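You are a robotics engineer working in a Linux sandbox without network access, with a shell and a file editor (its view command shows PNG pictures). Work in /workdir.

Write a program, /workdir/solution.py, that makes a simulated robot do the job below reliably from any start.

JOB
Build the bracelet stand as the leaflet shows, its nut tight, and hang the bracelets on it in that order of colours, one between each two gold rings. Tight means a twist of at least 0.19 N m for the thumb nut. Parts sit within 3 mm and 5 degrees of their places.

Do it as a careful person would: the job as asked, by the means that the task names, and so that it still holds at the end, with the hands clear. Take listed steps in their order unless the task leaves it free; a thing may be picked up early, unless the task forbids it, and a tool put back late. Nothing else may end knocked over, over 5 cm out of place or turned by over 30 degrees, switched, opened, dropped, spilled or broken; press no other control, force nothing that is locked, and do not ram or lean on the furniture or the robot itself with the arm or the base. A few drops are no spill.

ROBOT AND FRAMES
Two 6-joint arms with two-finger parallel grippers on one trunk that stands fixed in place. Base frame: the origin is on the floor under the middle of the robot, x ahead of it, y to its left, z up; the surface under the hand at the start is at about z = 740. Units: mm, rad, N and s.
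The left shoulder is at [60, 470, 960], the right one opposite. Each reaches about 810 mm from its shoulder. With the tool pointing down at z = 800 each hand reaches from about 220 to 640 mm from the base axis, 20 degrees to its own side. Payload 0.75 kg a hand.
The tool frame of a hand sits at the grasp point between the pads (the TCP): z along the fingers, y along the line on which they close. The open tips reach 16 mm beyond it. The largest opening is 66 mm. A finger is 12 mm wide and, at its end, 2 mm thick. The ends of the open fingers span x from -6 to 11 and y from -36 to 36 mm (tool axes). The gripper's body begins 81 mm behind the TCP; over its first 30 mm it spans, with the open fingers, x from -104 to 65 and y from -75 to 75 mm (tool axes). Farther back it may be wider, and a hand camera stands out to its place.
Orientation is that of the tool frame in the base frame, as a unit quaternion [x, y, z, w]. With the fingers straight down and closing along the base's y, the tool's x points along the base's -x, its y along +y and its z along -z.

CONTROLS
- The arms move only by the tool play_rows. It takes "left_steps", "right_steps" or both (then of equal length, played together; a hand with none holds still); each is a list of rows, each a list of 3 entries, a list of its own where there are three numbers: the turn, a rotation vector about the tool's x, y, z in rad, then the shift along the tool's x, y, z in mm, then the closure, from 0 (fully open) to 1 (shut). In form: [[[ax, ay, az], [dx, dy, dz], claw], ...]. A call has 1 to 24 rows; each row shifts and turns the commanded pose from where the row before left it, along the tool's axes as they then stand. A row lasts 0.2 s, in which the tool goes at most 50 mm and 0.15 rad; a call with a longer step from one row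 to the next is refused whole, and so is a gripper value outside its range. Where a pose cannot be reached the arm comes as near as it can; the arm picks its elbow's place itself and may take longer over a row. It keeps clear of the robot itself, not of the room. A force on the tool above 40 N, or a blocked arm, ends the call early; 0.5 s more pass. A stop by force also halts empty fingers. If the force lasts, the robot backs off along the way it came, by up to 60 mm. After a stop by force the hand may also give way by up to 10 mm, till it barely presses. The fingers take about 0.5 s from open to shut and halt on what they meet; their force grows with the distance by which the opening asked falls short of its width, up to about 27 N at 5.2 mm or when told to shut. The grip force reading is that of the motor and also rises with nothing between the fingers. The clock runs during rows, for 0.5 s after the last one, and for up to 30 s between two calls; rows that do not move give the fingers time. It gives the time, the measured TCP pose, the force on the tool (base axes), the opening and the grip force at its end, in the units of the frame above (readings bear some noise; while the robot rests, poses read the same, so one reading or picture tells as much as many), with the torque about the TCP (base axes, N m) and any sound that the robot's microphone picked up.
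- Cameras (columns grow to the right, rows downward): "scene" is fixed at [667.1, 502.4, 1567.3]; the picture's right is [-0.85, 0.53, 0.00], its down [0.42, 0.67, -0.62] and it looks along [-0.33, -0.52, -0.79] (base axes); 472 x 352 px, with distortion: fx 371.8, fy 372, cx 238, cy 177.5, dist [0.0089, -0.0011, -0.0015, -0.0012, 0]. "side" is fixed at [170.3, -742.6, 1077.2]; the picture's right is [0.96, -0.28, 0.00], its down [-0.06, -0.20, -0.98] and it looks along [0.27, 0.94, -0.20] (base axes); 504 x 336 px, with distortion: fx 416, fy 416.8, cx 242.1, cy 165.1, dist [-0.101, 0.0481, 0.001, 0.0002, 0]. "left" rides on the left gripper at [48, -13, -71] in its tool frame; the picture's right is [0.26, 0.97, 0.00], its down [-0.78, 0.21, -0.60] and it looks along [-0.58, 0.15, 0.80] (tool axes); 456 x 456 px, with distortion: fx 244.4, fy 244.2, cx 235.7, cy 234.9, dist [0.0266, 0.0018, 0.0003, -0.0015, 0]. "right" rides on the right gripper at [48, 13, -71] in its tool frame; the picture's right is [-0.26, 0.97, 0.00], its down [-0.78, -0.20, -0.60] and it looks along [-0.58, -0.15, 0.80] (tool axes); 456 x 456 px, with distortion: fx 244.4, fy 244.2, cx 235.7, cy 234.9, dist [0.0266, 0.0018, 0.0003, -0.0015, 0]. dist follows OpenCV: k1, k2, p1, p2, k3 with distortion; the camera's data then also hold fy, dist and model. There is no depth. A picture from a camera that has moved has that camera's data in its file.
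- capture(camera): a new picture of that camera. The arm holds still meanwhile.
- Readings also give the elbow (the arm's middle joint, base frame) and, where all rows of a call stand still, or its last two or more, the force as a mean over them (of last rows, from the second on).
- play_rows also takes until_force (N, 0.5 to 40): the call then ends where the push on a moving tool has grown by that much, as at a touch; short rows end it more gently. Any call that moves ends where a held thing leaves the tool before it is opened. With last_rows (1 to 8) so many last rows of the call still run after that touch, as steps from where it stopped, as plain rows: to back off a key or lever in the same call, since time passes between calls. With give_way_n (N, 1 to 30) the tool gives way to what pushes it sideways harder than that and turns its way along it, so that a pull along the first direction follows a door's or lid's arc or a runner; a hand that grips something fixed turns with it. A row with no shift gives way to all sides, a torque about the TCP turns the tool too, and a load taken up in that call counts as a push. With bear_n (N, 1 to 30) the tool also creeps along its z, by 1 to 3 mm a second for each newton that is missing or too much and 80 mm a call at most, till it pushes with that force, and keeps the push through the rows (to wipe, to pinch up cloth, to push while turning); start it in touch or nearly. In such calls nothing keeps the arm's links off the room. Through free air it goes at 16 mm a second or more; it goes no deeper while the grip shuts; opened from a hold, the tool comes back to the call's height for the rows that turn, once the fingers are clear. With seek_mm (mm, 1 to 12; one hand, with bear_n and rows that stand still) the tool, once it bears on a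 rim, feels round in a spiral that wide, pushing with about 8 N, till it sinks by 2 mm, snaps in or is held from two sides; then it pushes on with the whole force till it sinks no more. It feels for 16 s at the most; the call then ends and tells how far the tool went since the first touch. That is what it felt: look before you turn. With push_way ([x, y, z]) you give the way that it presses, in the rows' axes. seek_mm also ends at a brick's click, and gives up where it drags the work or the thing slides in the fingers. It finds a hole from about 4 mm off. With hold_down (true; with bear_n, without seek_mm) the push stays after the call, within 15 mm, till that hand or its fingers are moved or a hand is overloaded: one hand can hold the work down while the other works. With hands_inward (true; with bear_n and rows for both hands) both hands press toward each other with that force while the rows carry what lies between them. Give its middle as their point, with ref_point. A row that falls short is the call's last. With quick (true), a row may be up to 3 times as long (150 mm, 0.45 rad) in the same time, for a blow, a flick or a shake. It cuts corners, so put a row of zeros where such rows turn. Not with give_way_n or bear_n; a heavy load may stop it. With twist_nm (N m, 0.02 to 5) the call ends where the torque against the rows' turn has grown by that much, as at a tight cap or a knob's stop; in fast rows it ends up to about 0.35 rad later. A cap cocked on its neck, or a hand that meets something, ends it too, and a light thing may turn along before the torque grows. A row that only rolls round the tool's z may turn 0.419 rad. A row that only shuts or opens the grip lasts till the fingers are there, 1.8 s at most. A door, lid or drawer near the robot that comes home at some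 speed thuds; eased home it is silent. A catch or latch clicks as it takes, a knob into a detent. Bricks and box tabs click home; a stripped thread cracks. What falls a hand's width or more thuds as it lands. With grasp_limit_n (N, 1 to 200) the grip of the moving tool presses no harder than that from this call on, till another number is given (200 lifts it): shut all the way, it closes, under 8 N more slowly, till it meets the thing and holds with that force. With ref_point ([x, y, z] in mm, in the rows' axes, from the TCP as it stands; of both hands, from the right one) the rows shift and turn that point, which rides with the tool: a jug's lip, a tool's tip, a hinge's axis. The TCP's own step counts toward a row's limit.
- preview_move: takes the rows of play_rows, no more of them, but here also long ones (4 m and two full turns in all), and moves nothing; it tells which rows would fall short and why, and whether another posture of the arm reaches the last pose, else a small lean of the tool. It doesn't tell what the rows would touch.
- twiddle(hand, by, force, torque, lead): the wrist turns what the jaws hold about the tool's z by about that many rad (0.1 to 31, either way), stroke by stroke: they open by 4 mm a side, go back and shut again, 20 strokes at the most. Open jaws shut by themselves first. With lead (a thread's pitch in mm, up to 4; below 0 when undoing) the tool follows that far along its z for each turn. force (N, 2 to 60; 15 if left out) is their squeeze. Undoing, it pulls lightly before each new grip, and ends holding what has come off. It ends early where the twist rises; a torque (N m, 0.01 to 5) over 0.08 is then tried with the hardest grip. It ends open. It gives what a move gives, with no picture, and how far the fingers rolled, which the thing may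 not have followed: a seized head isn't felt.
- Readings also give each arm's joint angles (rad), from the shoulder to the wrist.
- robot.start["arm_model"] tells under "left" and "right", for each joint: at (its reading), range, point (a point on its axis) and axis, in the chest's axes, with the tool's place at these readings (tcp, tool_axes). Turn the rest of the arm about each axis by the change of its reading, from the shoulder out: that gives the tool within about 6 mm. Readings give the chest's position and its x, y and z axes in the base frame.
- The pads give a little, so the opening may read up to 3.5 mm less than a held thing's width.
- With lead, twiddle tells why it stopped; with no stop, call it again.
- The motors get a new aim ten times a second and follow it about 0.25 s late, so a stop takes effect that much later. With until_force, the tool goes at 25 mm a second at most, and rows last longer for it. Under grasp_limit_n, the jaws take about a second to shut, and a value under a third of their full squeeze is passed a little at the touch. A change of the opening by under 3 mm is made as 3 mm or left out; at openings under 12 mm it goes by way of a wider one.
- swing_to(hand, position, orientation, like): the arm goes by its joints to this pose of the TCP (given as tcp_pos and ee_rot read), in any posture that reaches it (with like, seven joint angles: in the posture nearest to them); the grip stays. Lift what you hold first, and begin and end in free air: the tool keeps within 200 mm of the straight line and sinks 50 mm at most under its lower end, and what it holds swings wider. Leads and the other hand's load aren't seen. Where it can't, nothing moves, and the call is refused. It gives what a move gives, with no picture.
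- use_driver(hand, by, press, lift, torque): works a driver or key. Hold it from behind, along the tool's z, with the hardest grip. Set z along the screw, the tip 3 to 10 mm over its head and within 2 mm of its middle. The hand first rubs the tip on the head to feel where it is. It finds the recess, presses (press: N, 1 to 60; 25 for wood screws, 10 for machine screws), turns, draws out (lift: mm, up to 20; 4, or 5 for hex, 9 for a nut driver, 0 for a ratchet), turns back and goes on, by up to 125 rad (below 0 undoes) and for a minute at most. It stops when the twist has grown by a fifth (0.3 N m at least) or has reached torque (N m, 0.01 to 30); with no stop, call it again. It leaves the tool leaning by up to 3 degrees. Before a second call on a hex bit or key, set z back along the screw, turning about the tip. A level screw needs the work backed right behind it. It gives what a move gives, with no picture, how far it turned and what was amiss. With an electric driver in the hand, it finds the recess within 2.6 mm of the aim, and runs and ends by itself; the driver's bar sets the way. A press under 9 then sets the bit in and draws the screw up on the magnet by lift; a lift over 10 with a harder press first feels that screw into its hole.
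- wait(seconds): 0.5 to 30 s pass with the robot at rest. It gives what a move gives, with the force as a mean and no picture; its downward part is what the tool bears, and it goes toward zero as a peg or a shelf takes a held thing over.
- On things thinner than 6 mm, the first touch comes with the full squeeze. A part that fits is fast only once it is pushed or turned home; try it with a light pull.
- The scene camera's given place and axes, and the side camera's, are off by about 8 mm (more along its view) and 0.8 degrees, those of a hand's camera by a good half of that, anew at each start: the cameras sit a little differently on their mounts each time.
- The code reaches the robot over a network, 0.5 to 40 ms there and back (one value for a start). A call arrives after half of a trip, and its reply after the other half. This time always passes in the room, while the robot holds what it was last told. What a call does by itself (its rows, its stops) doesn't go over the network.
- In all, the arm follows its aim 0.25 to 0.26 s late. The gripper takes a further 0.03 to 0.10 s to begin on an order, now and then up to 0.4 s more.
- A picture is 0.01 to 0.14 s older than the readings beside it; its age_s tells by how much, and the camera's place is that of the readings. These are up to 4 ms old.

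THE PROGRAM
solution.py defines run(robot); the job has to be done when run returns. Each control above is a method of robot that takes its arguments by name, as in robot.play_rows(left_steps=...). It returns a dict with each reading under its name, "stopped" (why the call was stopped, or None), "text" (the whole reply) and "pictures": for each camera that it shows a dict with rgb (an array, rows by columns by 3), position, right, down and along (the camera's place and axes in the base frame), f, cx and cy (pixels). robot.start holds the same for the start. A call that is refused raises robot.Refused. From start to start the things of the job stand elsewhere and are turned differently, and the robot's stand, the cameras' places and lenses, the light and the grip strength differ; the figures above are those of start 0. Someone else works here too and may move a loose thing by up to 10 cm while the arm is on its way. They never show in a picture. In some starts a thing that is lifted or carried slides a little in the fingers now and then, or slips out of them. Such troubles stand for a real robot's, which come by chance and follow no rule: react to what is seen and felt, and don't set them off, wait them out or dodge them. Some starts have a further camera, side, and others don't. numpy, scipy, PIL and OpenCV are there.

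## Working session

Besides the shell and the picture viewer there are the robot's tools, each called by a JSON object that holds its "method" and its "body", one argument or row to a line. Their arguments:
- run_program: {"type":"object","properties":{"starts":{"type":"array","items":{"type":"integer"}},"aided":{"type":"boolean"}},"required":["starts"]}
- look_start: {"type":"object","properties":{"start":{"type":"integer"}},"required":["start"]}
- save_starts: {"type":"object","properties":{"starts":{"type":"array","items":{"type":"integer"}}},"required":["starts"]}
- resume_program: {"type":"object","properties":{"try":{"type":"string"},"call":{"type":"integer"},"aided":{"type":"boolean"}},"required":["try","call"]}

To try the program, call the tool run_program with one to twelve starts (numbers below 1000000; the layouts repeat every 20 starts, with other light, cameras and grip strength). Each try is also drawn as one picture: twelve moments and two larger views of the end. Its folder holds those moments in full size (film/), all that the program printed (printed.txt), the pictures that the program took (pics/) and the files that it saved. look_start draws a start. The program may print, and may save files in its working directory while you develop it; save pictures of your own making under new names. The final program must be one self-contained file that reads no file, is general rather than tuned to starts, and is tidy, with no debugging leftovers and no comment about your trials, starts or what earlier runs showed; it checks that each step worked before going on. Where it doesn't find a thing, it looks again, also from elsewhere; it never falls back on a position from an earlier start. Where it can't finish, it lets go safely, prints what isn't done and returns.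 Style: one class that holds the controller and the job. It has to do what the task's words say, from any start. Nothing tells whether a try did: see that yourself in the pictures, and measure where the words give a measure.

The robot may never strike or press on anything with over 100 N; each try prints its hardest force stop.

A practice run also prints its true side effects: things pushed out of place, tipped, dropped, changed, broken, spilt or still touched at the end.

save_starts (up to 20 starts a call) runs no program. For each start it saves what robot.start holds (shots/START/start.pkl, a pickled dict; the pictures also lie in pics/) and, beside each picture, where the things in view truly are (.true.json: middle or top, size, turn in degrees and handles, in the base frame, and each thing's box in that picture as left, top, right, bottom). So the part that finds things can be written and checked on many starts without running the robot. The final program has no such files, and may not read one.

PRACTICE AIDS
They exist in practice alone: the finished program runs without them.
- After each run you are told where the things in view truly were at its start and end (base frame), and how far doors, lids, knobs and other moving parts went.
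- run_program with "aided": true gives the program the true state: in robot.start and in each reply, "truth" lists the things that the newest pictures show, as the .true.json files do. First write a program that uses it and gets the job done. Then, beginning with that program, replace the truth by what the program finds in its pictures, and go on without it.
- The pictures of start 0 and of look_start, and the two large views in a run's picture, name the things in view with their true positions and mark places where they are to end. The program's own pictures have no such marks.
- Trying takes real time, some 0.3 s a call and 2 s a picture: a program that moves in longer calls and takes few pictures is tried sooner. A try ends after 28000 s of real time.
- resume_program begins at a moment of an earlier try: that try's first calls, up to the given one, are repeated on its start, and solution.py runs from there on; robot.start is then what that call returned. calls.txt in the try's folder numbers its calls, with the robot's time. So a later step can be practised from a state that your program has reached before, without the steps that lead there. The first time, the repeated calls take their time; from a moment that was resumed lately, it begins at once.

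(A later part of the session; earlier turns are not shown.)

```bash
cd /workdir && cat src/c_core.py
```

```text
# ---------------------------------------------------------------- the controller and the job

TIGHT = 0.19  # N m
TOLERANCE = 3, 5  # mm, degrees

# How far each joint rests from its aim (mrad): a steady part and its growth with the weight's
# torque, then the play that friction leaves to either side, and its growth. They are refined on the
# way.
JOINT_LAG = np.array([(0, 0, 2.2, 0), (-9, 2.2, 2.9, 1.4), (-1, 0, 3, 1.0),
                      (0, 0, 2.2, 0), (1, 0, 2.7, 0), (0, 0, 2, 0)]) / 1000
JOINT_LEVERS = np.array([600, 600, 450, 100, 200, 80])
EASY_WRIST = np.array([0, 0.6, 0])
DETOUR = 20  # what it takes from the merit of a hold if the part has to be taken anew

# Covariances of the joints' errors: fixed, for each N m of weight, changing, and after a push.
ZERO = np.diag(np.array([1.5, 1.5, 1.5, 3, 2.5, 2.5]) * DEG) ** 2
SAG = np.diag(np.array([0.01, 0.2, 0.3, 1, 1, 1]) * DEG) ** 2
SWAY = np.diag([1.2e-3, 1.2e-3, 1.5e-3, 2.5e-3, 2.5e-3, 2.5e-3]) ** 2
STRAIN = np.diag([2e-3, 2e-3, 3e-3, 8e-3, 8e-3, 6e-3]) ** 2

# Covariances of how parts sit or shift.
FOOT_PLAY = spread((1.5, 1.5, 0.01), (0.01, 0.01, 1))
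POST_PLAY = spread((0.4, 0.4, 0.3), (1, 1, 2))
RACKED = spread((1.5, 1, 1), (3, 8, 2))
IN_FINGERS = spread((1, 0.2, 1), (0.5, 1.5, 0.5))
FLAT = np.diag([1, 1, 0.01, 0.01, 0.01, 1])

# The middle of the table's area that both arms reach, round which the board is looked for.
WITHIN_REACH = pose((480, 0, 740 - TABLE))

# Places on the board to look at: first those that cover it, then others in between.
SURVEY = ((-10, 200), (-10, -200), (120, 200), (120, -200), (-140, 190), (-140, -190), (130, 0),
          (-100, -1))
SECOND_SURVEY = ((60, 300), (60, -300), (-80, 310), (-80, -310), (60, 90), (60, -90), (170, 110),
                 (170, -110), (170, 300), (170, -300), (-170, 60))


def lost(name, how='is not where it should be'):
    """The error for a thing that is not where it should be, and has to be looked for."""
    error = RuntimeError(f'the {name} {how}')
    error.missing = name
    return error


class StandBuilder:
    """Holds the controller and the job. Whatever does not go as planned raises a RuntimeError."""

    def __init__(self, robot):
        self.robot, self.reading = robot, robot.start
        self.random = np.random.default_rng(1)
        self.value, self.parent, self.slot, self.shapes = {}, {}, {}, {}
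        self.covariance = np.zeros((0, 0))
        self.aim, self.opening, self.lag, self.lag_doubt = {}, {}, {}, {}
        self.touching = dict.fromkeys(HANDS, False)
        self.seats, self.lying, self.done, self.troubles = {}, set(), [], []
        self.site, self.picture = WITHIN_REACH, None
        pictures = robot.start['pictures']
        for hand in HANDS:
            self.aim[hand], self.opening[hand] = self.read_pose(hand), WIDEST
            self.lag[hand] = JOINT_LAG.copy()
            self.lag_doubt[hand] = np.diag([3e-3, 5e-4, 1e-3, 3e-4] * 6) ** 2
            for error, covariance in ((' zero', ZERO), (' sag', SAG), (' sway', SWAY)):
                self.add(hand + error, np.zeros(6), covariance)
            mount = inverse(self.read_pose(hand)) @ camera_pose(pictures[hand])
            self.add(hand + ' camera', mount, spread((4, 4, 7), (0.2, 0.2, 0.35)), hand)
        self.add('scene camera', camera_pose(pictures['scene']), spread((8, 8, 14), 0.8))

    # ------------------------------------------------------------ where things are
    # One Kalman filter holds the errors of both arms' joints, the cameras' mounts and the pose of
    # every part, each in the axes of what carries it.

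    def add(self, name, value, covariance, parent=None, thing=None):
        """Starts the estimate of a pose, or of six joint errors, afresh."""
        if name not in self.slot:
            self.slot[name] = slice(len(self.covariance), len(self.covariance) + 6)
            self.covariance = np.pad(self.covariance, (0, 6))
        slot = self.slot[name]
        self.covariance[slot], self.covariance[:, slot] = 0, 0
        self.covariance[slot, slot] = covariance
        self.value[name], self.parent[name] = value, parent
        if thing:
            self.shapes[name] = thing

    def memory(self):
        """A copy of the estimate, to go back to."""
        parts = self.value, self.parent, self.slot, self.shapes, self.covariance
        return [part.copy() for part in parts]

    def recall(self, memory):
        parts = [part.copy() for part in memory]
        self.value, self.parent, self.slot, self.shapes, self.covariance = parts

    def read_pose(self, hand):
        return pose(self.reading[hand + '_tcp_pos'],
                    Rotation.from_quat(self.reading[hand + '_ee_rot']).as_matrix())

    def read_joints(self, hand):
        return np.delete(self.reading[hand + '_joint angles'], 2) * JOINT_SIGNS[hand]

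    def width(self, hand):
        return self.reading[hand + '_gripper_width']

    def joint_error(self, hand, q):
        return (self.value[hand + ' zero'] + self.value[hand + ' sway']
                + self.value[hand + ' sag'] * weight_torques(hand, q))

    def joints(self, hand):
        """The true joint angles, as far as they are known."""
        q = self.read_joints(hand)
        return q + self.joint_error(hand, q)

    def where(self, name):
        """The pose of a hand, a camera or a part in the base frame."""
        if name is None:
            return np.eye(4)
        if name in HANDS:
            return chain(name, self.joints(name))[0]
        return self.where(self.parent[name]) @ self.value[name]

    def sensitivity(self, name):
        """How the state moves a thing, as twists in the base frame."""
        if name in self.parent:
            twists = self.sensitivity(self.parent[name])
            twists[:, self.slot[name]] += adjoint(self.where(name))
            return twists
        twists = np.zeros((6, len(self.covariance)))
        if name in HANDS:
            q = self.joints(name)
            each = screws(name, q)
            twists[:, self.slot[name + ' zero']] = twists[:, self.slot[name + ' sway']] = each
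            twists[:, self.slot[name + ' sag']] = each * weight_torques(name, q)
        return twists

    def relative(self, name, base):
        """The pose of a thing in the axes of base, and how the state moves it in its own axes."""
        at = self.where(name)
        return (inverse(self.where(base)) @ at,
                adjoint(inverse(at)) @ (self.sensitivity(name) - self.sensitivity(base)))

    def attach(self, name, parent):
        """From now on the thing moves with the parent."""
        step = np.eye(len(self.covariance))
        self.value[name], step[self.slot[name]] = self.relative(name, parent)
        self.covariance, self.parent[name] = step @ self.covariance @ step.T, parent
        self.lying.discard(name)

    def loosen(self, name, covariance):
        self.covariance[self.slot[name], self.slot[name]] += covariance

    def fade(self, name, kept, rest, play):
        """Lets a thing stray round its rest, within its play."""
        slot, value = self.slot[name], self.value[name]
        if rest is None:
            self.value[name] = value * kept
        else:
            self.value[name] = rest @ motion(between(rest, value) * kept)
        self.covariance[slot] *= kept
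        self.covariance[:, slot] *= kept
        self.loosen(name, play * (1 - kept ** 2))

    def update(self, rows, information, gradient):
        """The filter's update by a measured pose, given in information form."""
        shared = self.covariance @ rows.T
        gain = shared @ np.linalg.inv(np.eye(6) + information @ rows @ shared)
        self.covariance -= gain @ information @ shared.T
        self.covariance = (self.covariance + self.covariance.T) / 2
        change = gain @ gradient
        for name, slot in self.slot.items():
            value, step = self.value[name], change[slot]
            self.value[name] = value + step if value.ndim == 1 else value @ motion(step)

    def held(self, hand):
        return [name for name in self.shapes if self.parent[name] == hand]

    def arm(self, hand, q=None, opening=None):
        """The shapes of an arm with their poses: two fingers, the palm, the forearm."""
        tool, axes, points = chain(hand, self.joints(hand) if q is None else q)
        half = (self.width(hand) if opening is None else opening) / 2
        forearm = pose(points[2], np.c_[np.cross(axes[2], axes[3]), axes[2], axes[3]])
        return [(FINGERS[sign], tool @ pose((0, sign * half, 0))) for sign in (1, -1)] + [
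            (PALMS[hand], tool), (LINK, forearm)]

    # ------------------------------------------------------------ seeing

    def screen(self, name, camera, margin=0.3):
        """The solids that may hide a thing from a camera, grown a little where they are others."""
        placed = [(thing, self.where(other), -0.35 if other == name else margin)
                  for other, thing in self.shapes.items()]
        for hand in HANDS:
            count, grown = (2, 0.7) if hand == self.parent[camera] else (4, 2.)
            placed += [(thing, at, grown) for thing, at in self.arm(hand)[:count]]
        return gather(placed)

    def visible_contour(self, picture, name, at):
        """The contour points of a thing that the picture shows, if its pose in the camera is at."""
        thing, solids = self.shapes[name], self.screen(name, picture['camera'])
        camera = self.where(picture['camera'])
        for spacing in (5, 2.5):
            points, tangents, line = contour(picture, thing, inverse(at)[:3, 3], spacing)
            keep = np.flatnonzero(in_view(picture, apply(at, points)))
            keep = keep[~hidden(camera[:3, 3], apply(camera @ at, points[keep]), solids)]
            if len(keep) > 50:
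                break
        return points[keep], tangents[keep], line[keep]

    def fit(self, picture, name, slack, searches=1):
        """Fits a thing to a picture, allowing for it to have moved by the slack."""
        own = self.value[name]
        prior, rows = self.relative(name, picture['camera'])
        points, tangents, line = self.visible_contour(picture, name, prior)
        if len(points) < 15:
            return None
        covariance = rows @ self.covariance @ rows.T + slack + spread(0.5, 0.1)
        fits = [fine_fit(picture, prior, prior, covariance, points, tangents, line)]
        for search in range(searches):
            if search and fits[0].share > 0.55:
                break
            some = self.random.permutation(len(points))[:250]
            start = rough_fit(picture, prior, covariance, points[some], tangents[some], self.random)
            self.value[name] = own @ inverse(prior) @ start
            seen = self.visible_contour(picture, name, start)
            self.value[name] = own
            if len(seen[0]) >= 15:
                fits.append(fine_fit(picture, start, prior, covariance, *seen))
        most = max(fit.points for fit in fits)
        return max(fits, key=lambda fit: (fit.count - 0.3 * fit.points) / most - 0.012 * fit.strain)

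    def track(self, picture, name, slack=0, least=0.42):
        """Corrects the estimate by what a picture shows of a thing. Tells whether it is there,
        or None where the picture shows too little."""
        fit = self.fit(picture, name, slack, searches=3)
        self.note_fit(picture, name, fit)
        if fit and fit.share > least:
            self.take_in(picture, name, fit, slack)
            return True
        return False if fit and fit.points * (0.52 - fit.share) > 10 else None

    def take_in(self, picture, name, fit, slack=0):
        """Updates the estimate by a fit. If the fit surprises, the thing has moved by its slack.
        If that does not explain it either, it counts for less."""
        rows = self.relative(name, picture['camera'])[1]
        covariance = rows @ self.covariance @ rows.T
        noise = np.linalg.inv(fit.information + np.linalg.inv(spread(100, 100)))
        error, noise = noise @ fit.gradient, noise + fit.lasting

        def misfit(doubt):
            return error @ np.linalg.solve(doubt, error)

        def surprise(doubt):
            return misfit(doubt) + np.linalg.slogdet(doubt)[1]

        fit.surprise = misfit(noise + covariance)
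        if surprise(noise + covariance) - surprise(noise + covariance + slack) > 12:
            self.loosen(name, slack)
            covariance = covariance + slack
        fit.surprise2 = misfit(noise + covariance)
        while misfit(noise + covariance) > 20:
            noise = noise * 2
        information = np.linalg.inv(noise)
        self.update(rows, information, information @ error)

    def find_fingers(self, picture):
        """Learns from the fingers' edges how the camera sits on its hand, unless that is known by
        now. It is least certain along the camera's view."""
        hand, fits = self.parent[picture['camera']], []
        prior, rows = self.relative(hand, picture['camera'])
        covariance = rows @ self.covariance @ rows.T
        if covariance[:3, :3].max() < 0.5:
            return
        thing = SimpleNamespace(rods=[], beads=[], edges=np.concatenate(
            [FINGERS[sign].edges + (0, sign * self.width(hand) / 2, 0) for sign in (1, -1)]))
        for depth in range(-24, 25, 6):
            guess = raised(prior, depth)
            points, tangents, line = contour(picture, thing, inverse(guess)[:3, 3], 6)
            keep = in_view(picture, apply(guess, points), 20)
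            points, tangents, line = points[keep], tangents[keep], line[keep]
            start = rough_fit(picture, guess, covariance, points, tangents, self.random)
            fits.append(fine_fit(picture, start, prior, covariance, points, tangents, line))
        fit = max(fits, key=lambda fit: fit.share)
        self.note_fit(picture, 'fingers', fit)
        self.say('FINGERS', hand, round(fit.share, 2), (fit.pose - prior)[:3, 3])
        if fit.share > 0.6:
            self.update(rows, fit.information / 2, fit.gradient / 2)

    def capture(self, camera):
        picture = self.robot.capture(camera=camera)['pictures'][camera]
        return dict(picture, camera=camera + ' camera')

    def leeway(self, name, shift):
        """The covariance of a part's having moved by about shift, in the ways open to it."""
        if self.parent[name] in HANDS:
            lever = adjoint(inverse(self.value[name]) @ pose(PINCH))
            return lever @ IN_FINGERS @ lever.T * shift ** 2
        return spread(shift, shift * 80 / SHAPES[name].size) * (FLAT if name in self.lying else 1)

    def look(self, hand, *names, slack=1.):
        """Takes a picture and tracks the board, what stands of the stand, and the parts named,
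        which may have moved by about slack (mm). Tells for each whether it was found.

        If one is missing, it tries again in another order, and allows for more."""
        self.picture, before, tries = self.capture(hand), self.memory(), []
        for order, more in ((1, 0), (-1, 1), (1, 2), (-1, 6)):
            self.recall(before)
            for arm in HANDS:
                self.loosen(arm + ' sway', STRAIN * more)
            slacks = {'board': 0, 'foot': FOOT_PLAY * (1 + more), **dict.fromkeys(self.seats, 0),
                      **{name: self.leeway(name, slack + more) for name in names}}
            found = {name: self.track(self.picture, name, slacks[name], 0.42 + more / 60)
                     for name in list(slacks)[::order]}
            tries.append((sum(map(bool, found.values())), found, self.memory()))
            if False not in found.values():
                break
        _, found, best = max(tries, key=itemgetter(0))
        self.recall(best)
        for name in ('board', 'foot'):
            if found[name] is False and self.track(self.capture('scene'), name) is False:
                raise lost(name)
        for name in set(names) & set(self.held(hand)):
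            slid = norm((self.value[name] - before[0][name])[:3, 3]) > 3
            if found[name] is False or slid and name == 'bar':
                found[name] = self.refit(name) or found[name]
        return found

    # ------------------------------------------------------------ moving

    def play(self, hand, rows, **options):
        """Plays rows, keeps count of the arm's aim, and checks that all went well."""
        before = self.read_joints(hand)
        try:
            self.reading = self.robot.play_rows(**{hand + '_steps': rows}, **options)
        except self.robot.Refused as refusal:
            raise RuntimeError(str(refusal)) from refusal
        kept = 0.95 * np.exp(-norm(self.read_joints(hand) - before) / 0.5)
        self.fade(hand + ' sway', kept, None, SWAY)
        self.loosen(hand + ' zero', SWAY * (1 - kept ** 2) * 0.02)
        for name, seat in self.seats.items():
            self.fade(name, 0.8, *seat)
        for rotation, shift, _ in rows:
            self.aim[hand] = self.aim[hand] @ motion(shift + rotation)
        stopped = self.reading['stopped']
        if stopped:
            self.aim[hand] = self.read_pose(hand)
        elif 'out of reach' in self.reading['text'] or 'leant on' in self.reading['text']:
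            q, stopped = self.read_joints(hand), 'the arm could not follow'
            self.aim[hand] = chain(hand, q - self.lag_at(hand, q, 0))[0]
        self.check_grips()
        if stopped:
            raise RuntimeError(stopped)

    def check_grips(self):
        """Notices a part that has slipped out of the fingers."""
        for hand in HANDS:
            for name in self.held(hand):
                if self.width(hand) < 3:
                    self.attach(name, 'board')
                    raise lost(name, 'has slipped out of the fingers')

    def shake_up(self, hand):
        """Allows for the joints' giving way under a push."""
        self.loosen(hand + ' sway', STRAIN)

    def lag_terms(self, hand, q, way):
        torque = weight_torques(hand, q)
        return np.c_[np.ones(6), torque, -way, -way * abs(torque)]

    def lag_at(self, hand, q, way):
        """How far the joints rest from their aims after turning one way (1) or the other (-1)."""
        return (self.lag_terms(hand, q, way * np.ones(6)) * self.lag[hand]).sum(1)

    def follow(self, hand, path, free=True, **options):
        """Leads an arm along a path of true joint angles, aiming past the joints' sag and play.

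        After a move in free air, it learns from where the arm came to rest."""
        q = start = self.read_joints(hand)
        aimed, way = joint_angles(hand, self.aim[hand]), np.zeros(6)
        if aimed is not None:
            steady, back = self.lag_at(hand, q, 0), self.lag_at(hand, q, -1)
            way = np.clip((steady + aimed - q) / (back - steady), -1, 1)
        rows, closure, aim = [], 1 - self.opening[hand] / WIDEST, self.aim[hand]
        for true in path:
            last, q = q, true - self.joint_error(hand, true)
            way = np.clip(way + (q - last) / 0.0015, -1, 1)
            goal = chain(hand, q - self.lag_at(hand, q, way))[0]
            step = between(aim, goal)
            for left in range(int(max(norm(step[:3]) / 48, norm(step[3:]) / 0.145)) + 1, 0, -1):
                step = between(aim, goal) / left
                rows.append([step[3:].round(4).tolist(), step[:3].round(1).tolist(), closure])
                aim = aim @ motion(rows[-1][1] + rows[-1][0])
        rows += [[[0, 0, 0], [0, 0, 0], closure]] * 2
        for first in range(0, len(rows), 24):
            self.play(hand, rows[first:first + 24], **options)
        error = self.read_joints(hand) - q
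        if free and abs(error).max() < 0.06:
            self.learn_lag(hand, q, way, error, norm(q - start))
        if self.touching[hand] or not free:
            self.shake_up(hand)
        self.touching[hand] = not free

    def learn_lag(self, hand, q, way, error, distance):
        """Refines the lag of each joint that has turned far enough to take up its play.

        The tool's aim scatters a little, which turns the joints of a straight arm a lot."""
        doubt, slid = self.lag_doubt[hand], abs(way) == 1
        doubt[::4, ::4] += np.eye(6) * (0.003 ** 2 * min(distance, 1) + 0.0004 ** 2)
        rows = block_diag(*self.lag_terms(hand, q, way))[slid]
        levers = np.linalg.solve(screws(hand, q), adjoint(chain(hand, q)[0]))[slid]
        noise = levers @ spread(0.6, 0.25) @ levers.T + np.eye(len(rows)) * 0.002 ** 2
        gain = doubt @ rows.T @ np.linalg.inv(rows @ doubt @ rows.T + noise)
        self.lag[hand] += (gain @ error[slid]).reshape(6, 4)
        doubt -= gain @ rows @ doubt

    @staticmethod
    def eased(steps):
        """Shares of a way that start and end gently, none more than 1 / steps from the last."""
        count = int(np.ceil(steps * 1.3)) + 1
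        speed = np.minimum(np.sin(np.pi * (np.arange(count) + 0.5) / count), 0.6)
        return np.cumsum(speed) / speed.sum()

    def trace(self, hand, tools, **options):
        """Moves the tool through poses that lie close together, one to a row."""
        path = [self.joints(hand)]
        for start, goal in zip([self.where(hand)] + tools, tools):
            parts = int(abs(reaching(hand, goal) - path[-1]).max() / 0.3) + 1
            path += [reaching(hand, start @ motion(between(start, goal) * (k + 1) / parts))
                     for k in range(parts)]
        if abs(np.diff(path, axis=0)).max() > 1:
            raise RuntimeError('a joint is at its limit')
        self.follow(hand, path[1:], **options)

    def move(self, hand, *goals, step=10., **options):
        """Moves the tool on straight lines through poses."""
        tools = []
        for start, goal in zip((self.where(hand),) + goals, goals):
            way = between(start, goal)
            tools += [start @ motion(way * share)
                      for share in self.eased(max(norm(way[:3]), 250 * norm(way[3:])) / step)]
        self.trace(hand, tools, **options)

    def set_opening(self, hand, opening):
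        self.opening[hand] = min(opening, WIDEST)
        self.play(hand, [[[0, 0, 0], [0, 0, 0], 1 - self.opening[hand] / WIDEST]] * 3)

    def obstacles(self, hand, but=(), postures=(None,)):
        """The solids that an arm and its load have to keep clear of, with the other arm as it
        stands or in the given postures. The leaflets are behind the board and every loose part."""
        other = OTHER[hand]
        placed = [(thing, self.where(name), 0) for name, thing in self.shapes.items()
                  if self.parent[name] not in HANDS and name not in but]
        for q in postures:
            parts = self.arm(other, q)
            placed += [(thing, at, 3) for thing, at in parts]
            placed += [(self.shapes[name], parts[2][1] @ self.value[name], 0)
                       for name in self.held(other) if name not in but]
        depths = [self.value[name][0, 3] for name in self.shapes if self.parent[name] == 'board']
        placed.append((LEAFLETS, self.site @ pose((max(depths + [170]) + 25, 0, 0)), 0))
        return gather(placed + [(SURROUNDINGS, self.site, 0), (TRUNK, np.eye(4), 0)])

    def gaps(self, hand, q, solids, opening=None):
        """How far each finger, the palm and the forearm keep from the solids, at the angles q."""
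        return np.array([gap(apply(at, thing.points), solids)
                         for thing, at in self.arm(hand, q, opening)])

    def room(self, hand, q, solids, wary=False):
        """How far an arm at the joint angles q and its load keep from the solids. If wary, the load
        also has to keep low and well over the table, in case it slips."""
        rooms = list(self.gaps(hand, q, solids))
        for name in self.held(hand):
            at = chain(hand, q)[0] @ self.value[name]
            rooms.append(gap(apply(at, self.shapes[name].points), solids))
            if wary:
                x, _, z = apply(inverse(self.site), at[:3, 3])
                rooms += [x + 150, 350 - z]
        return min(rooms)

    def route(self, nodes, room, margin):
        """The shortest way in joint space from the first posture to the second, by way of others,
        on which the function room stays above the margin. Near its ends it may be tighter."""
        rooms = [room(q) for q in nodes[:2]]
        lengths = norm((np.array(nodes)[:, None] - nodes) * JOINT_LEVERS, axis=2)
        costs, checked = lengths + 60, set()

        def clear(a, b):
            for share in self.random.permutation(np.linspace(0, 1, int(lengths[a, b] / 18) + 2)):
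                ends = [rooms[k] - 2 + 0.1 * lengths[a, b] * far
                        for k, far in ((a, share), (b, 1 - share)) if k < 2]
                if room(nodes[a] + share * (nodes[b] - nodes[a])) < min([margin] + ends):
                    return False
            return True

        while True:
            previous = dijkstra(costs, indices=1, return_predecessors=True)[1]
            if previous[0] < 0:
                return None
            legs = [(0, previous[0])]
            while legs[-1][1] != 1:
                legs.append((legs[-1][1], previous[legs[-1][1]]))
            blocked = next((leg for leg in legs if leg not in checked and not clear(*leg)), None)
            if blocked is None:
                return [nodes[a] + share * (nodes[b] - nodes[a]) for a, b in legs
                        for share in self.eased(lengths[a, b] / 38)]
            checked.update(legs[:legs.index(blocked)])
            costs[blocked] = costs[blocked[::-1]] = np.inf

    def travel(self, hand, goal):
        """Takes the tool to a pose through free air, round what is in the way."""
        solids, ends, side = self.obstacles(hand), (self.where(hand), goal), SIDE[hand]
        nodes = [self.joints(hand), reaching(hand, goal)]
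        stops = [raised(behind(end, back), up) for end in ends
                 for back, up in ((50, 0), (0, 50), (70, 70), (160, 40), (60, 160), (160, 160))]
        stops += [pose((x, y * side, z), tool_axes(-20 * side, 35)) for x, y, z in
                  ((330, 330, 1080), (350, 160, 1090), (480, 280, 1080), (300, 200, 950))]
        stops += [self.site @ pose((-50, 230 * side, z), tool_axes(-yaw * side, pitch))
                  for z, yaw, pitch in ((170, 20, 35), (270, 20, 70), (270, 60, 60))]
        for margin, wary in ((16, True), (14, True), (14, False), (10, False), (6, False)):
            room = partial(self.room, hand, solids=solids, wary=wary)
            postures = (joint_angles(hand, stop) for stop in stops)
            nodes += [q for q in postures if q is not None and self.room(hand, q, solids) > margin]
            path = self.route(nodes[:2] + [q for q in nodes[2:] if room(q) > margin], room, margin)
            if path:
                self.follow(hand, path)
                return
            stops = [end @ motion(self.random.normal(size=6) * (size, size, size, .2, .2, .2))
                     for end in ends for size in np.linspace(20, 120, 20)]
        raise RuntimeError('there is no free way')

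    def park(self, hand):
        rest = pose((300, 340 * SIDE[hand], 1060), tool_axes(-20 * SIDE[hand], 25))
        if norm(between(self.where(hand), rest)) > 20:
            self.travel(hand, rest)

    def viewpoint(self, hand, target, heading, dip, distance, but=(), others=()):
        """A free tool pose from which the hand's camera sees the target points, if there is one.

        The line of sight should run toward heading and down by dip, in degrees. The other hand may
        go on to the poses others, of which the first is the one to be watched."""
        other, mount = OTHER[hand], self.value[hand + ' camera']
        postures = [joint_angles(other, tool) for tool in others] + [self.joints(other)]
        solids = self.obstacles(hand, postures=postures)
        screen = [(thing, self.where(name), -1.) for name, thing in self.shapes.items()
                  if name not in but]
        screen += [(thing, at, 0) for thing, at in self.arm(other, postures[0])[2:]]
        picture, centre = self.robot.start['pictures'][hand], np.mean(target, axis=0)
        options = product((0, -12, 12, -25, 25, -45, 45), (0, 10, -10, 22), (1, 1.2, 1.45, 1.8),
                          (8, 16, 24, 46, 58), (0, -20, 20))
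        for dh, dd, far, off, sideways in sorted(options, key=lambda o: (
                abs(o[0]) + abs(o[1]) + 50 * o[2] + abs(o[4]) / 2 + abs(o[3] - 16) / 8)):
            sight = tool_axes(heading + dh, 90 - dip - dd)
            axes = sight @ turn(-sideways * DEG, 0, 0) @ turn(0, off * DEG, 0)
            eye = centre - sight[:, 2] * distance * far
            tool = pose(eye - axes @ mount[:3, 3], axes)
            q = joint_angles(hand, tool)
            if (q is None or q[4] < 0.25 or spare_angle(q) < 0.04
                    or stretch(hand, tool) > EASY_STRETCH
                    or not in_view(picture, apply(inverse(tool @ mount), target), 15).all()):
                continue
            fingers = [(thing, at, 4) for thing, at in self.arm(hand, q)[:2]]
            blocked = hidden(eye, target, gather(screen + fingers)).any()
            if not blocked and self.room(hand, q, solids) > 18:
                return tool
        return None

    def view(self, hand, *sight, **options):
        """Takes a hand to a viewpoint. Tells whether there is one."""
        if not self.held(hand) and self.opening[hand] < WIDEST:
            self.set_opening(hand, WIDEST)
        tool = self.viewpoint(hand, *sight, **options)
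        if tool is not None:
            self.travel(hand, tool)
        return tool is not None
```

```bash
cd /workdir && cat src/d_find.py src/e_hands.py
```

```text
    # ------------------------------------------------------------ finding

    def discover(self, pictures, name, parent, guesses, least):
        """Tries a thing at each guess, a pose with its covariance, and keeps the best of those that
        most pictures show with a share above least. If there is none, nothing changes."""
        before, options = self.memory(), []
        self.dbg = []
        for guess, doubt in guesses:
            self.add(name, guess, doubt, parent, SHAPES[name])
            fits = [(picture, self.fit(picture, name, 0)) for picture in pictures]
            fits = [(picture, fit) for picture, fit in fits if fit]
            good = [(picture, fit) for picture, fit in fits if fit.share > least and fit.count > 16]
            self.dbg.append((round(float(sum(f.share * f.count ** 0.3 for _, f in fits)), 2), [round(float(f.share), 2) for _, f in fits], guess[:3, 3].round().tolist(), guess[:3, 2].round(1).tolist()))
            if 2 * len(good) > len(pictures):
                rating = sum(fit.share * fit.count ** 0.3 for _, fit in fits)
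                options.append((rating, guess, doubt, *good[0]))
        self.recall(before)
        self.dbg.sort(reverse=True)
        if options:
            _, guess, doubt, picture, fit = max(options, key=itemgetter(0))
            self.add(name, guess, 4 * doubt, parent, SHAPES[name])
            self.take_in(picture, name, fit)
            for picture in pictures:
                self.track(picture, name)
        self.say('FOUND' if options else 'NOT FOUND', name, self.P(name, parent) if options else '', self.dbg[:2])
        return bool(options)

    def find_base(self, name, near):
        """Looks for the board or the foot round a pose, ever wider, with each camera in turn."""
        if name == 'board':
            spacing, doubt = 50, spread((35, 35, 1), (0.05, 0.05, 3))
        else:
            spacing, doubt = 33, spread((20, 20, 0.2), (0.1, 0.1, 10))
        sweeps = (100, [0]), (200, [0, -10, 10]), (100, [-20, 20, -30, 30, -50, 50])
        for camera, (reach, yaws) in product(('scene',) + HANDS, sweeps):
            steps = range(-reach, reach + 1, spacing)
            guesses = [(near @ pose((x, y, 0)) @ spun(yaw), doubt)
                       for x, y, yaw in product(steps, steps, yaws)]
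            if self.discover([self.capture(camera)], name, self.parent.get(name), guesses, 0.55):
                return
            self.clear_off()
        raise RuntimeError(f'the {name} is nowhere to be seen')

    def shown(self, picture, points):
        """The pixels of those points on the board that nothing known hides in a picture."""
        camera, points = self.where(picture['camera']), apply(self.where('board'), points)
        seen = apply(inverse(camera), points)
        covered = hidden(camera[:3, 3], points, self.screen(None, picture['camera']))
        return project(picture, seen[in_view(picture, seen) & ~covered])

    def gold_spots(self, picture):
        """The places on and round the board where a picture shows gold, or the white glare on a
        small shiny face, that is nothing known."""
        x, y = np.mgrid[-200:200:3., -420:420:3.]
        z = np.interp(board_edge(x, y), (0, 25), (13, 1))
        camera = self.where(picture['camera'])
        places = apply(self.where('board'), np.stack([x, y, z], -1))
        seen = apply(inverse(camera), places)
        pixels = project(picture, seen)
        white = pick(picture['rgb'].min(2), pixels)
        glare = cv2.morphologyEx(white, cv2.MORPH_TOPHAT, np.ones((15, 15))) > 90
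        gold = (pick(np.float32(goldness(picture)), pixels) + glare / 2) * in_view(picture, seen)
        some = gold > 0.1
        solids = self.screen(None, picture['camera'], margin=3)
        gold[some] *= ~hidden(camera[:3, 3], places[some], solids)
        gold[abs(board_edge(x, y)) < 7] *= 0.5
        gold = cv2.GaussianBlur(gold, (0, 0), 3.5)
        peaks = np.argwhere((gold == cv2.dilate(gold, np.ones((9, 9)))) & (gold > 0.12))
        return [(x[i, j], y[i, j]) for i, j in sorted(peaks, key=lambda ij: -gold[tuple(ij)])[:4]]

    def last_place(self, name):
        """Where over the board a part was last seen; its middle if the part never was."""
        return self.relative(name, 'board')[0][:2, 3] if name in self.value else np.zeros(2)

    def spot(self, picture, name, reach=np.inf, least=0.45):
        """Looks in a picture for the sleeve or the nut, within a reach of its last place. Tells
        whether it is there."""
        self.shapes.pop(name, None)
        half, yaws = (16, range(0, 90, 18)) if name == 'sleeve' else (11, [0])
        spots = [xy for xy in self.gold_spots(picture) if norm(xy - self.last_place(name)) < reach]
        guesses = [guess for x, y in spots for guess in resting_poses(x, y, half, yaws)]
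        found = self.discover([picture], name, 'board', guesses, least)
        if found and self.value[name][2, 2] > np.cos(2 * DEG):
            self.lying.add(name)
        elif found:
            self.lying.discard(name)
        return found

    def scan(self, x, y):
        """Looks down on a place on the board with the nearer hand. Tells whether it can."""
        hand = 'left' if y >= 0 else 'right'
        target = apply(self.where('board'), corners(around(x, 55), around(y, 90), (30, 30))[::2])
        if abs(y) < 120:
            self.park(OTHER[hand])
        if not self.view(hand, target, -15 * SIDE[hand], 70, 260, but=self.shapes):
            return False
        self.look(hand)
        return True

    def keepsake(self, picture, label):
        """A hand camera's picture for later use. Its camera stays behind over the board, under the
        label, and a mask leaves out the fingers and the edges of what is known."""
        camera, unknown = picture['camera'], np.ones(picture['rgb'].shape[:2], np.float32)
        for name in self.shapes:
            at = self.relative(name, camera)[0]
            points = self.visible_contour(picture, name, at)[0]
            for pixel in np.rint(project(picture, apply(at, points))).astype(int):
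                cv2.circle(unknown, pixel, 4, 0, cv2.FILLED)
        for thing, at in self.arm(self.parent[camera])[:2]:
            points = apply(inverse(self.where(camera)) @ at, thing.points[thing.points[:, 2] > -40])
            cv2.fillConvexPoly(unknown, cv2.convexHull(np.int32(project(picture, points))), 0)
        self.add(label, np.eye(4), 0, camera)
        self.attach(label, 'board')
        kept = dict(picture, camera=label, eye=self.value[label], unknown=unknown)
        kept.pop('strength', None)
        return kept

    def look_round(self, target, distance, sights):
        """Pictures of target points on the board along several lines of sight (heading and dip)."""
        hand, pictures = 'left' if target[:, 1].mean() > 0 else 'right', []
        self.park(OTHER[hand])
        for heading, dip in sights:
            if self.view(hand, apply(self.where('board'), target), -heading * SIDE[hand], dip,
                         distance, but=self.shapes):
                self.look(hand)
                pictures.append(self.keepsake(self.picture, f'view {len(pictures)}'))
        self.park(hand)
        return pictures

    def usual_places(self, name):
        """The poses on the board at which a part is kept or mounted, as far as they are free."""
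        mate = self.relative(ONTO[name], 'board')[0]
        if name not in BAYS:
            kept = [pose(ON_BOARD[name])] if name in ON_BOARD else []
            return kept + [mate @ at @ spun(yaw)
                           for at, yaw in product(COURSES[name][2:], range(-30, 46, 15))]
        hung = [mate @ pose((0, y * np.sign(BAYS[name]), HANGING)) for y in range(31, 128, 8)]
        taken = [self.relative(other, 'board')[0] for other in BAYS if other in self.shapes]
        return [at for at in SLOTS + hung if all(norm((at - other)[:3, 3]) > 14 for other in taken)]

    def colouring(self, picture, name, at):
        """How well a picture's colours suit a missing part at a pose on the board, from 0 to 1."""
        thing = SHAPES[name]
        pixels = self.shown(picture, apply(at, thing.beads if name in BAYS else thing.points * 0.9))
        return pick(likeness(picture, name), pixels[None]).mean() if len(pixels) else 0

    def plausible(self, pictures, name, at):
        """Whether a missing part at a pose on the board rests on something and has its colour."""
        points = apply(at, SHAPES[name].points)
        solids = gather([(thing, self.relative(other, 'board')[0], 0)
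                         for other, thing in self.shapes.items()])
        afloat = min(gap(points, solids), points[:, 2].min() - TABLE)
        if afloat > 5.5 or afloat < -5.5 and name not in BAYS:
            return False
        colourings = (self.colouring(picture, name, at) for picture in pictures)
        return name in ('post', 'bar') or max(colourings) > 0.3

    def candidates(self, pictures, name, place, scatter):
        """The plausible poses of a missing part round a place on the board, the best first."""
        poses = hunt(name, pictures, place, scatter, self.random) if pictures else []
        return [at for at in poses if self.plausible(pictures, name, at)]

    def glimpse(self, name, place):
        """The likeliest pose of a missing part round a place on the board, from afar, or None."""
        area = corners(around(place[0], 85), around(place[1], 100), (20, 20))
        pictures = self.look_round(area, 320, ((10, 75), (80, 55), (-5, 45)))
        poses = self.candidates(pictures, name, place, 65)
        doubt = spread(2, 160 / SHAPES[name].size)
        guesses = [(at, doubt) for at in poses + self.usual_places(name)]
        if not self.discover(pictures, name, 'board', guesses, 0.42):
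            return poses[0] if poses else None
        self.shapes.pop(name)
        return self.value[name]

    def confirm(self, name, at):
        """Looks closely whether a part is near a pose on the board, and which way round."""
        thing = SHAPES[name]
        box = apply(at, corners(*zip(thing.points.min(0), thing.points.max(0))))
        pictures = self.look_round(box, 115 + 0.7 * thing.size, ((10, 65), (70, 45), (25, 25)))
        poses = [at] + self.candidates(pictures, name, box[:, :2].mean(0), 18)[:1]
        guesses = [(some @ turned, spread(2, 160 / thing.size))
                   for some in poses for turned in lookalikes(thing)]
        return self.discover(pictures, name, 'board', guesses, 0.44 if name in GOLDEN else 0.48)

    def search(self, name):
        """Looks for a missing part, first round its last place, then all over the board."""
        self.shapes.pop(name, None)
        last = self.last_place(name)
        if name in self.lying and self.scan(*last) and self.spot(self.picture, name, reach=130):
            return
        self.lying.discard(name)
        for place in [last] + sorted(SURVEY, key=lambda xy: norm(xy - last)):
            at = self.glimpse(name, np.array(place))
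            if at is not None and self.confirm(name, at):
                return
        raise RuntimeError(f'the {name} is nowhere to be seen')

    def refit(self, name):
        """Searches the latest picture widely for how a part has slid or rolled in the fingers."""
        lever = adjoint(inverse(self.value[name]) @ pose(PINCH))
        doubt, twist = self.leeway(name, 3) + spread(1, 1), lever[:, 3 if name == 'bar' else 4]
        guesses = [(self.value[name] @ motion(twist * angle), doubt)
                   for angle in np.linspace(-0.5, 0.5, 41)]
        return self.discover([self.picture], name, self.parent[name], guesses, 0.45)

    def inspect(self, name):
        """Takes a closer look at how a small part lies."""
        place = self.where(name)[:3, 3]
        hand = 'left' if self.value[name][1, 3] > -40 else 'right'
        self.park(OTHER[hand])
        if self.view(hand, place + corners(14, 14, (8, 8)), -30 * SIDE[hand], 55, 150, but=(name,)):
            self.look(hand)
            if not self.spot(self.picture, name, reach=40):
                self.search(name)

    def slot_colour(self, slot):
        """The colour of the bracelet in a slot, as the latest picture shows it, or None."""
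        ring = circle(RING_RADIUS, 1, 0, 60)
        pixels = self.shown(self.picture, ring[ring[:, 2] > 5] + slot[:3, 3])
        if len(pixels) < 12:
            return None
        return np.median(pick(self.picture['rgb'], pixels[None])[0], axis=0)

    def survey(self, _):
        """Finds the board and everything on it, and gets to know the arms on the way."""
        for hand in HANDS:
            self.find_fingers(self.capture(hand))
        self.find_base('board', self.site)
        self.site = self.where('board')
        for name, place in ON_BOARD.items():
            self.add(name, pose(place), spread((1, 1, 0.2), (0.3, 0.3, 1)), 'board', SHAPES[name])
        for name, slot in zip(BAYS, SLOTS):
            self.add(name, slot, RACKED, 'board', SHAPES[name])
        for hand in HANDS:
            self.park(hand)
            self.look(hand)
            self.find_fingers(self.picture)
        for name in BAYS:
            self.shapes.pop(name)
        colours = [[] for _ in SLOTS]
        for count, place in enumerate(SURVEY + SECOND_SURVEY):
            missing = [name for name in GOLDEN if name not in self.shapes]
            if count >= 4 and not missing and all(colours):
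                break
            if self.scan(*place):
                self.find_fingers(self.picture)
                for name in missing:
                    self.spot(self.picture, name, least=0.52 if name == 'sleeve' else 0.45)
                for colour, seen in zip(map(self.slot_colour, SLOTS), colours):
                    if colour is not None:
                        seen.append(colour)
        self.site = self.where('board')
        if not all(colours):
            raise RuntimeError('the bracelets cannot all be seen')
        hues = np.array([hue(np.median(seen, axis=0)) for seen in colours])
        self.say('HUES', hues.round())
        misfit = hue_gap(hues[:, None], list(HUES.values()))
        for slot, index in zip(SLOTS, linear_sum_assignment(misfit ** 2)[1]):
            name = list(HUES)[index]
            self.add(name, slot, RACKED, 'board', SHAPES[name])

    # ------------------------------------------------------------ choosing how to hold

    def merit(self, hand, tools, opening, solids):
        """Rates tool poses by the room and the reach that they leave. Below 5 it gets tight."""
        postures = [joint_angles(hand, tool) for tool in tools]
        if any(q is None for q in postures) or abs(np.diff(postures, axis=0)).max(initial=0) > 3:
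            return -np.inf
        worst = 16.
        for tool, q in zip(tools, postures):
            worst = min(worst, 606 - stretch(hand, tool), 2 + 80 * spare_angle(q),
                        *self.gaps(hand, q, solids, opening) * (2.2, 2.2, 1, 1))
            if worst < -2:
                return -np.inf
        slant = np.arccos(-tools[0][2, 2]) / DEG
        awkward = abs(slant - 55) / 15 + abs(postures[0][3:] - EASY_WRIST).sum() / 3
        return worst + 2 * min(worst - 5, 0) - awkward

    def best_turn(self, hand, name, tool, width):
        """How a part held with the tool so is best turned on its course: the merit and the turn."""
        base, solids = self.where(ONTO[name]), self.obstacles(hand, but=(name,), postures=())
        if name in BAYS and abs(tool[1, 2]) > 0.5:
            return -np.inf, None

        def rate(turned):
            tools = [base @ at @ turned @ tool for at in COURSES[name]]
            return self.merit(hand, tools + [behind(tools[-1], 45)], width + 10, solids)

        return max(((rate(turned), turned) for turned in SYMMETRIES[name]), key=itemgetter(0))

    def best_taking(self, name, at, prospects, lift=45, postures=(), leans=(0,)):
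        """The best way to take a part that is at a pose: its merit, the hand and the hold.

        The prospects give each hand's and hold's merit for what comes after. The other arm counts
        only in the postures given. If the tool leans sideways, the part turns as the fingers shut.
        After several mishaps, chance has a say, so that other holds get their turn."""
        best = (-np.inf, None, None)
        for (hand, after), angle in product(prospects.items(), leans):
            solids = self.obstacles(hand, but=(name,), postures=postures)
            lean = pose(PINCH, turn(angle * DEG, 0, 0)) @ pose(-PINCH)
            for (way, prospect), symmetry in product(zip(HOLDS[name], after), SYMMETRIES[name]):
                cost = way.cost + abs(angle) / 4 + 4 * len(self.troubles[1:]) * self.random.random()
                if max(prospect, 16 - DETOUR) - cost > best[0]:
                    tool = at @ symmetry @ way.tool @ lean
                    tools = [tool, behind(tool, 26), behind(tool, 55), raised(tool, lift)]
                    merit = self.merit(hand, tools, way.opening, solids)
                    merit = max(min(merit, prospect) + merit / 10, merit - DETOUR) - cost
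                    if merit > best[0] and self.merit(hand, [tool], way.width, solids) > -np.inf:
                        best = merit, hand, SimpleNamespace(tool=inverse(at) @ tool, lean=lean,
                                                            width=way.width, opening=way.opening)
        return best

    def prospects(self, name, hands=HANDS):
        """For each hand, how well each hold suits a part's course."""
        return {hand: [self.best_turn(hand, name, way.tool, way.width)[0] for way in HOLDS[name]]
                for hand in hands}

    # ------------------------------------------------------------ taking and placing

    def tool_for(self, name, at):
        """The tool pose that brings a held part to a pose."""
        return at @ inverse(self.value[name])

    def offset(self, name, at):
        """How far a part's origin is from that of a pose on its course."""
        return self.relative(name, ONTO[name])[0][:3, 3] - at[:3, 3]

    def progress(self, name):
        """The number of the next pose on a part's course, once it is on its mate; else 0."""
        course = COURSES[name][:-1] if name in BAYS else COURSES[name]
        mouth = 2 if name in BAYS else MOUTHS[name][0]
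        aside = 12 if name in BAYS else 4 if self.parent[name] in HANDS else 8
        along = unit(course[1][:3, 3] - course[0][:3, 3])
        beyond = self.offset(name, course[mouth])
        if beyond @ along < ENTERED[name] or norm(np.cross(beyond, along)) > aside:
            return 0
        return sum(self.offset(name, at) @ along > 0 for at in course[:-1])

    def watch(self, name, slack=0.5, hands=HANDS):
        """Looks at a part with each hand. If they can see its place, it has to be there."""
        seen = [self.look(hand, name, slack=slack)[name] for hand in hands]
        if False in seen and True not in seen:
            raise lost(name)

    def close_in(self, hand, name, goal, within=1.5):
        """Corrects by sight till the tool is at the pose that the function goal gives. After a few
        tries it settles for less."""
        for more in (0, 0, 0, 1.5, 2, 3):
            self.look(hand, name)
            if norm(between(self.where(hand), goal())[:3]) < within + more:
                return
            self.move(hand, goal(), step=3)

    def take(self, hand, name, way):
        """Brings the fingers round a part, shuts them and checks that they hold it."""
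        def ready(distance=0):
            return behind(self.where(name) @ way.tool, distance)

        self.set_opening(hand, way.opening)
        self.travel(hand, ready(55))
        for distance in (26, 0):
            self.watch(name, 3 if distance else 1, [hand])
            solids = self.obstacles(hand, but=(name,))
            if self.merit(hand, [ready(), ready(26)], way.opening, solids) < -25:
                raise RuntimeError(f'there is no room to take the {name}')
            self.move(hand, ready(distance + 24), ready(distance), step=8 if distance else 5)
        self.close_in(hand, name, ready)
        self.set_opening(hand, 0)
        if not way.width - 5 < self.width(hand) < way.width + 2:
            raise RuntimeError(f'the fingers missed the {name}')
        self.shake_up(hand)
        self.touching[hand] = True
        self.attach(name, hand)
        self.value[name] = way.lean @ self.value[name]
        self.loosen(name, spread(1, 160 / SHAPES[name].size))
        self.look(hand, name)

    def release(self, hand, name, onto):
        self.attach(name, onto)
        self.set_opening(hand, self.width(hand) + 20)
        self.shake_up(hand)
        self.loosen(name, spread(1, 120 / SHAPES[name].size))

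    def withdraw(self, hand):
        """Draws a hand back along its fingers, as far as the joints allow."""
        goals = [behind(self.where(hand), distance) for distance in (45, 35, 25, 15)]
        within = (goal for goal in goals if joint_angles(hand, goal) is not None)
        self.move(hand, next(within, goals[-1]), step=8)

    def pick_up(self, name):
        """Takes a part from where it lies. In a tight spot the hand lifts less, or also leans."""
        at = self.relative(name, 'board')[0]
        if name in GOLDEN and at[2, 3] < 12 and at[2, 2] > 0.7:
            self.inspect(name)
        prospects, options = self.prospects(name), []
        for lift, leans in ((45, [0]), (12, [0]), (12, [10, -10, 20, -20])):
            lift = 0.1 if self.progress(name) else lift
            best = self.best_taking(name, self.where(name), prospects, lift, leans=leans)
            options.append((*best, lift))
            if best[0] > -DETOUR:
                break
        merit, hand, way, lift = max(options, key=itemgetter(0))
        if merit == -np.inf:
            raise RuntimeError(f'the {name} lies where no hand can take it')
        self.say('PICK', name, hand, round(merit, 1), (self.where(name) @ way.tool)[:3, 2] * 10, self.P(name, 'board'))
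        self.park(OTHER[hand])
        self.take(hand, name, way)
        self.move(hand, raised(self.where(hand), lift), step=5)
        self.look(hand, name, slack=3)

    def hand_over(self, name):
        """Passes a part to the other hand, holding it out so that it can be taken well."""
        giver, taker = self.parent[name], OTHER[self.parent[name]]
        side, prospects, offers = SIDE[giver], self.prospects(name, [taker]), []
        place = self.site[0, 3] - 65, 45 * side, self.site[2, 3] + 288
        for roll, yaw, pitch in product((0, 90, -90, 45, -45, 160), (90, 45), (65, 90, 35)):
            tool = pose(place, tool_axes(-yaw * side, pitch, roll * side))
            q = joint_angles(giver, tool)
            if q is not None and spare_angle(q) > 0.1:
                merit = self.best_taking(name, tool @ self.value[name], prospects, 0, [q])[0]
                offers.append((merit, tool))
                if merit > 4:
                    break
        self.park(taker)
        self.travel(giver, max(offers, key=itemgetter(0))[1])
        self.look(giver, name, slack=3)
        merit, _, way = self.best_taking(name, self.where(name), prospects, 0, [self.joints(giver)])
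        if way is None:
            raise RuntimeError(f'the {name} cannot be handed over')
        self.say('OVER', name, round(merit, 1), len(offers), (self.where(name) @ way.tool)[:3, 2] * 10)
        self.take(taker, name, way)
        self.set_opening(giver, self.width(giver) + 20)
        self.withdraw(giver)
        self.park(giver)
        self.look(taker, name, slack=3)

    def free_places(self, name, solids):
        """Random poses in which a part can rest on the board, well clear of the solids."""
        board, points = self.where('board'), SHAPES[name].points
        for x, y, yaw in self.random.uniform(-1, 1, (6000, 3)) * (120, 270, 180):
            at = pose((x, y, 0)) @ spun(yaw) @ self.random.choice(SYMMETRIES[name])
            at = board @ raised(at, -apply(at, points)[:, 2].min())
            if gap(apply(raised(at, 17), points), solids) > 16:
                yield at

    def put_down(self, name):
        """Lays a part where it can be taken again in a way that suits its course. Tells whether
        there is such a place."""
        hand, prospects, board = self.parent[name], self.prospects(name), self.where('board')
        solids, options = self.obstacles(hand, but=(name,), postures=()), []
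        for at in self.free_places(name, solids):
            tool = self.tool_for(name, raised(at, 2.5))
            tools = [tool, raised(tool, 30), behind(tool, 45)]
            if self.merit(hand, tools, self.width(hand) + 20, solids) > 2:
                options.append((self.best_taking(name, at, prospects)[0], inverse(board) @ at))
                if options[-1][0] > 7 - len(options) / 8 or len(options) > 150:
                    break
        if not options:
            return False
        rest = max(options, key=itemgetter(0))[1]
        self.say('PUT', name, max(options, key=itemgetter(0))[0], rest[:3, 3])
        self.travel(hand, self.tool_for(name, board @ raised(rest, 30)))
        for height in (8, 0):
            self.look(hand, name)
            goal = self.tool_for(name, self.where('board') @ raised(rest, height))
            self.move(hand, goal, step=4, free=height > 0)
        self.release(hand, name, 'board')
        self.withdraw(hand)
        self.look(hand, name, slack=3)
        return True

    def fetch(self, name):
        """Gets a part into a hand that can bring it to its place.

        Gives that hand, and a function that tells the tool's pose for a pose on the course."""
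        for least in (3, -4, -8, -8):
            if self.parent[name] not in HANDS:
                self.pick_up(name)
            hand = self.parent[name]
            if self.progress(name):
                now = self.relative(name, ONTO[name])[0]
                angles = [norm(between(spin, now)[3:]) for spin in SYMMETRIES[name]]
                merit, turned = np.inf, SYMMETRIES[name][np.argmin(angles)]
            else:
                tool = inverse(self.value[name])
                merit, turned = self.best_turn(hand, name, tool, self.width(hand))
            self.say('TURN', name, hand, round(merit, 1), 'width', self.width(hand))
            if merit > least:
                return hand, lambda at: self.tool_for(name, self.where(ONTO[name]) @ at @ turned)
            if name not in GOLDEN or not self.put_down(name):
                self.hand_over(name)
        raise RuntimeError(f'no hand can bring the {name} to its place')
```

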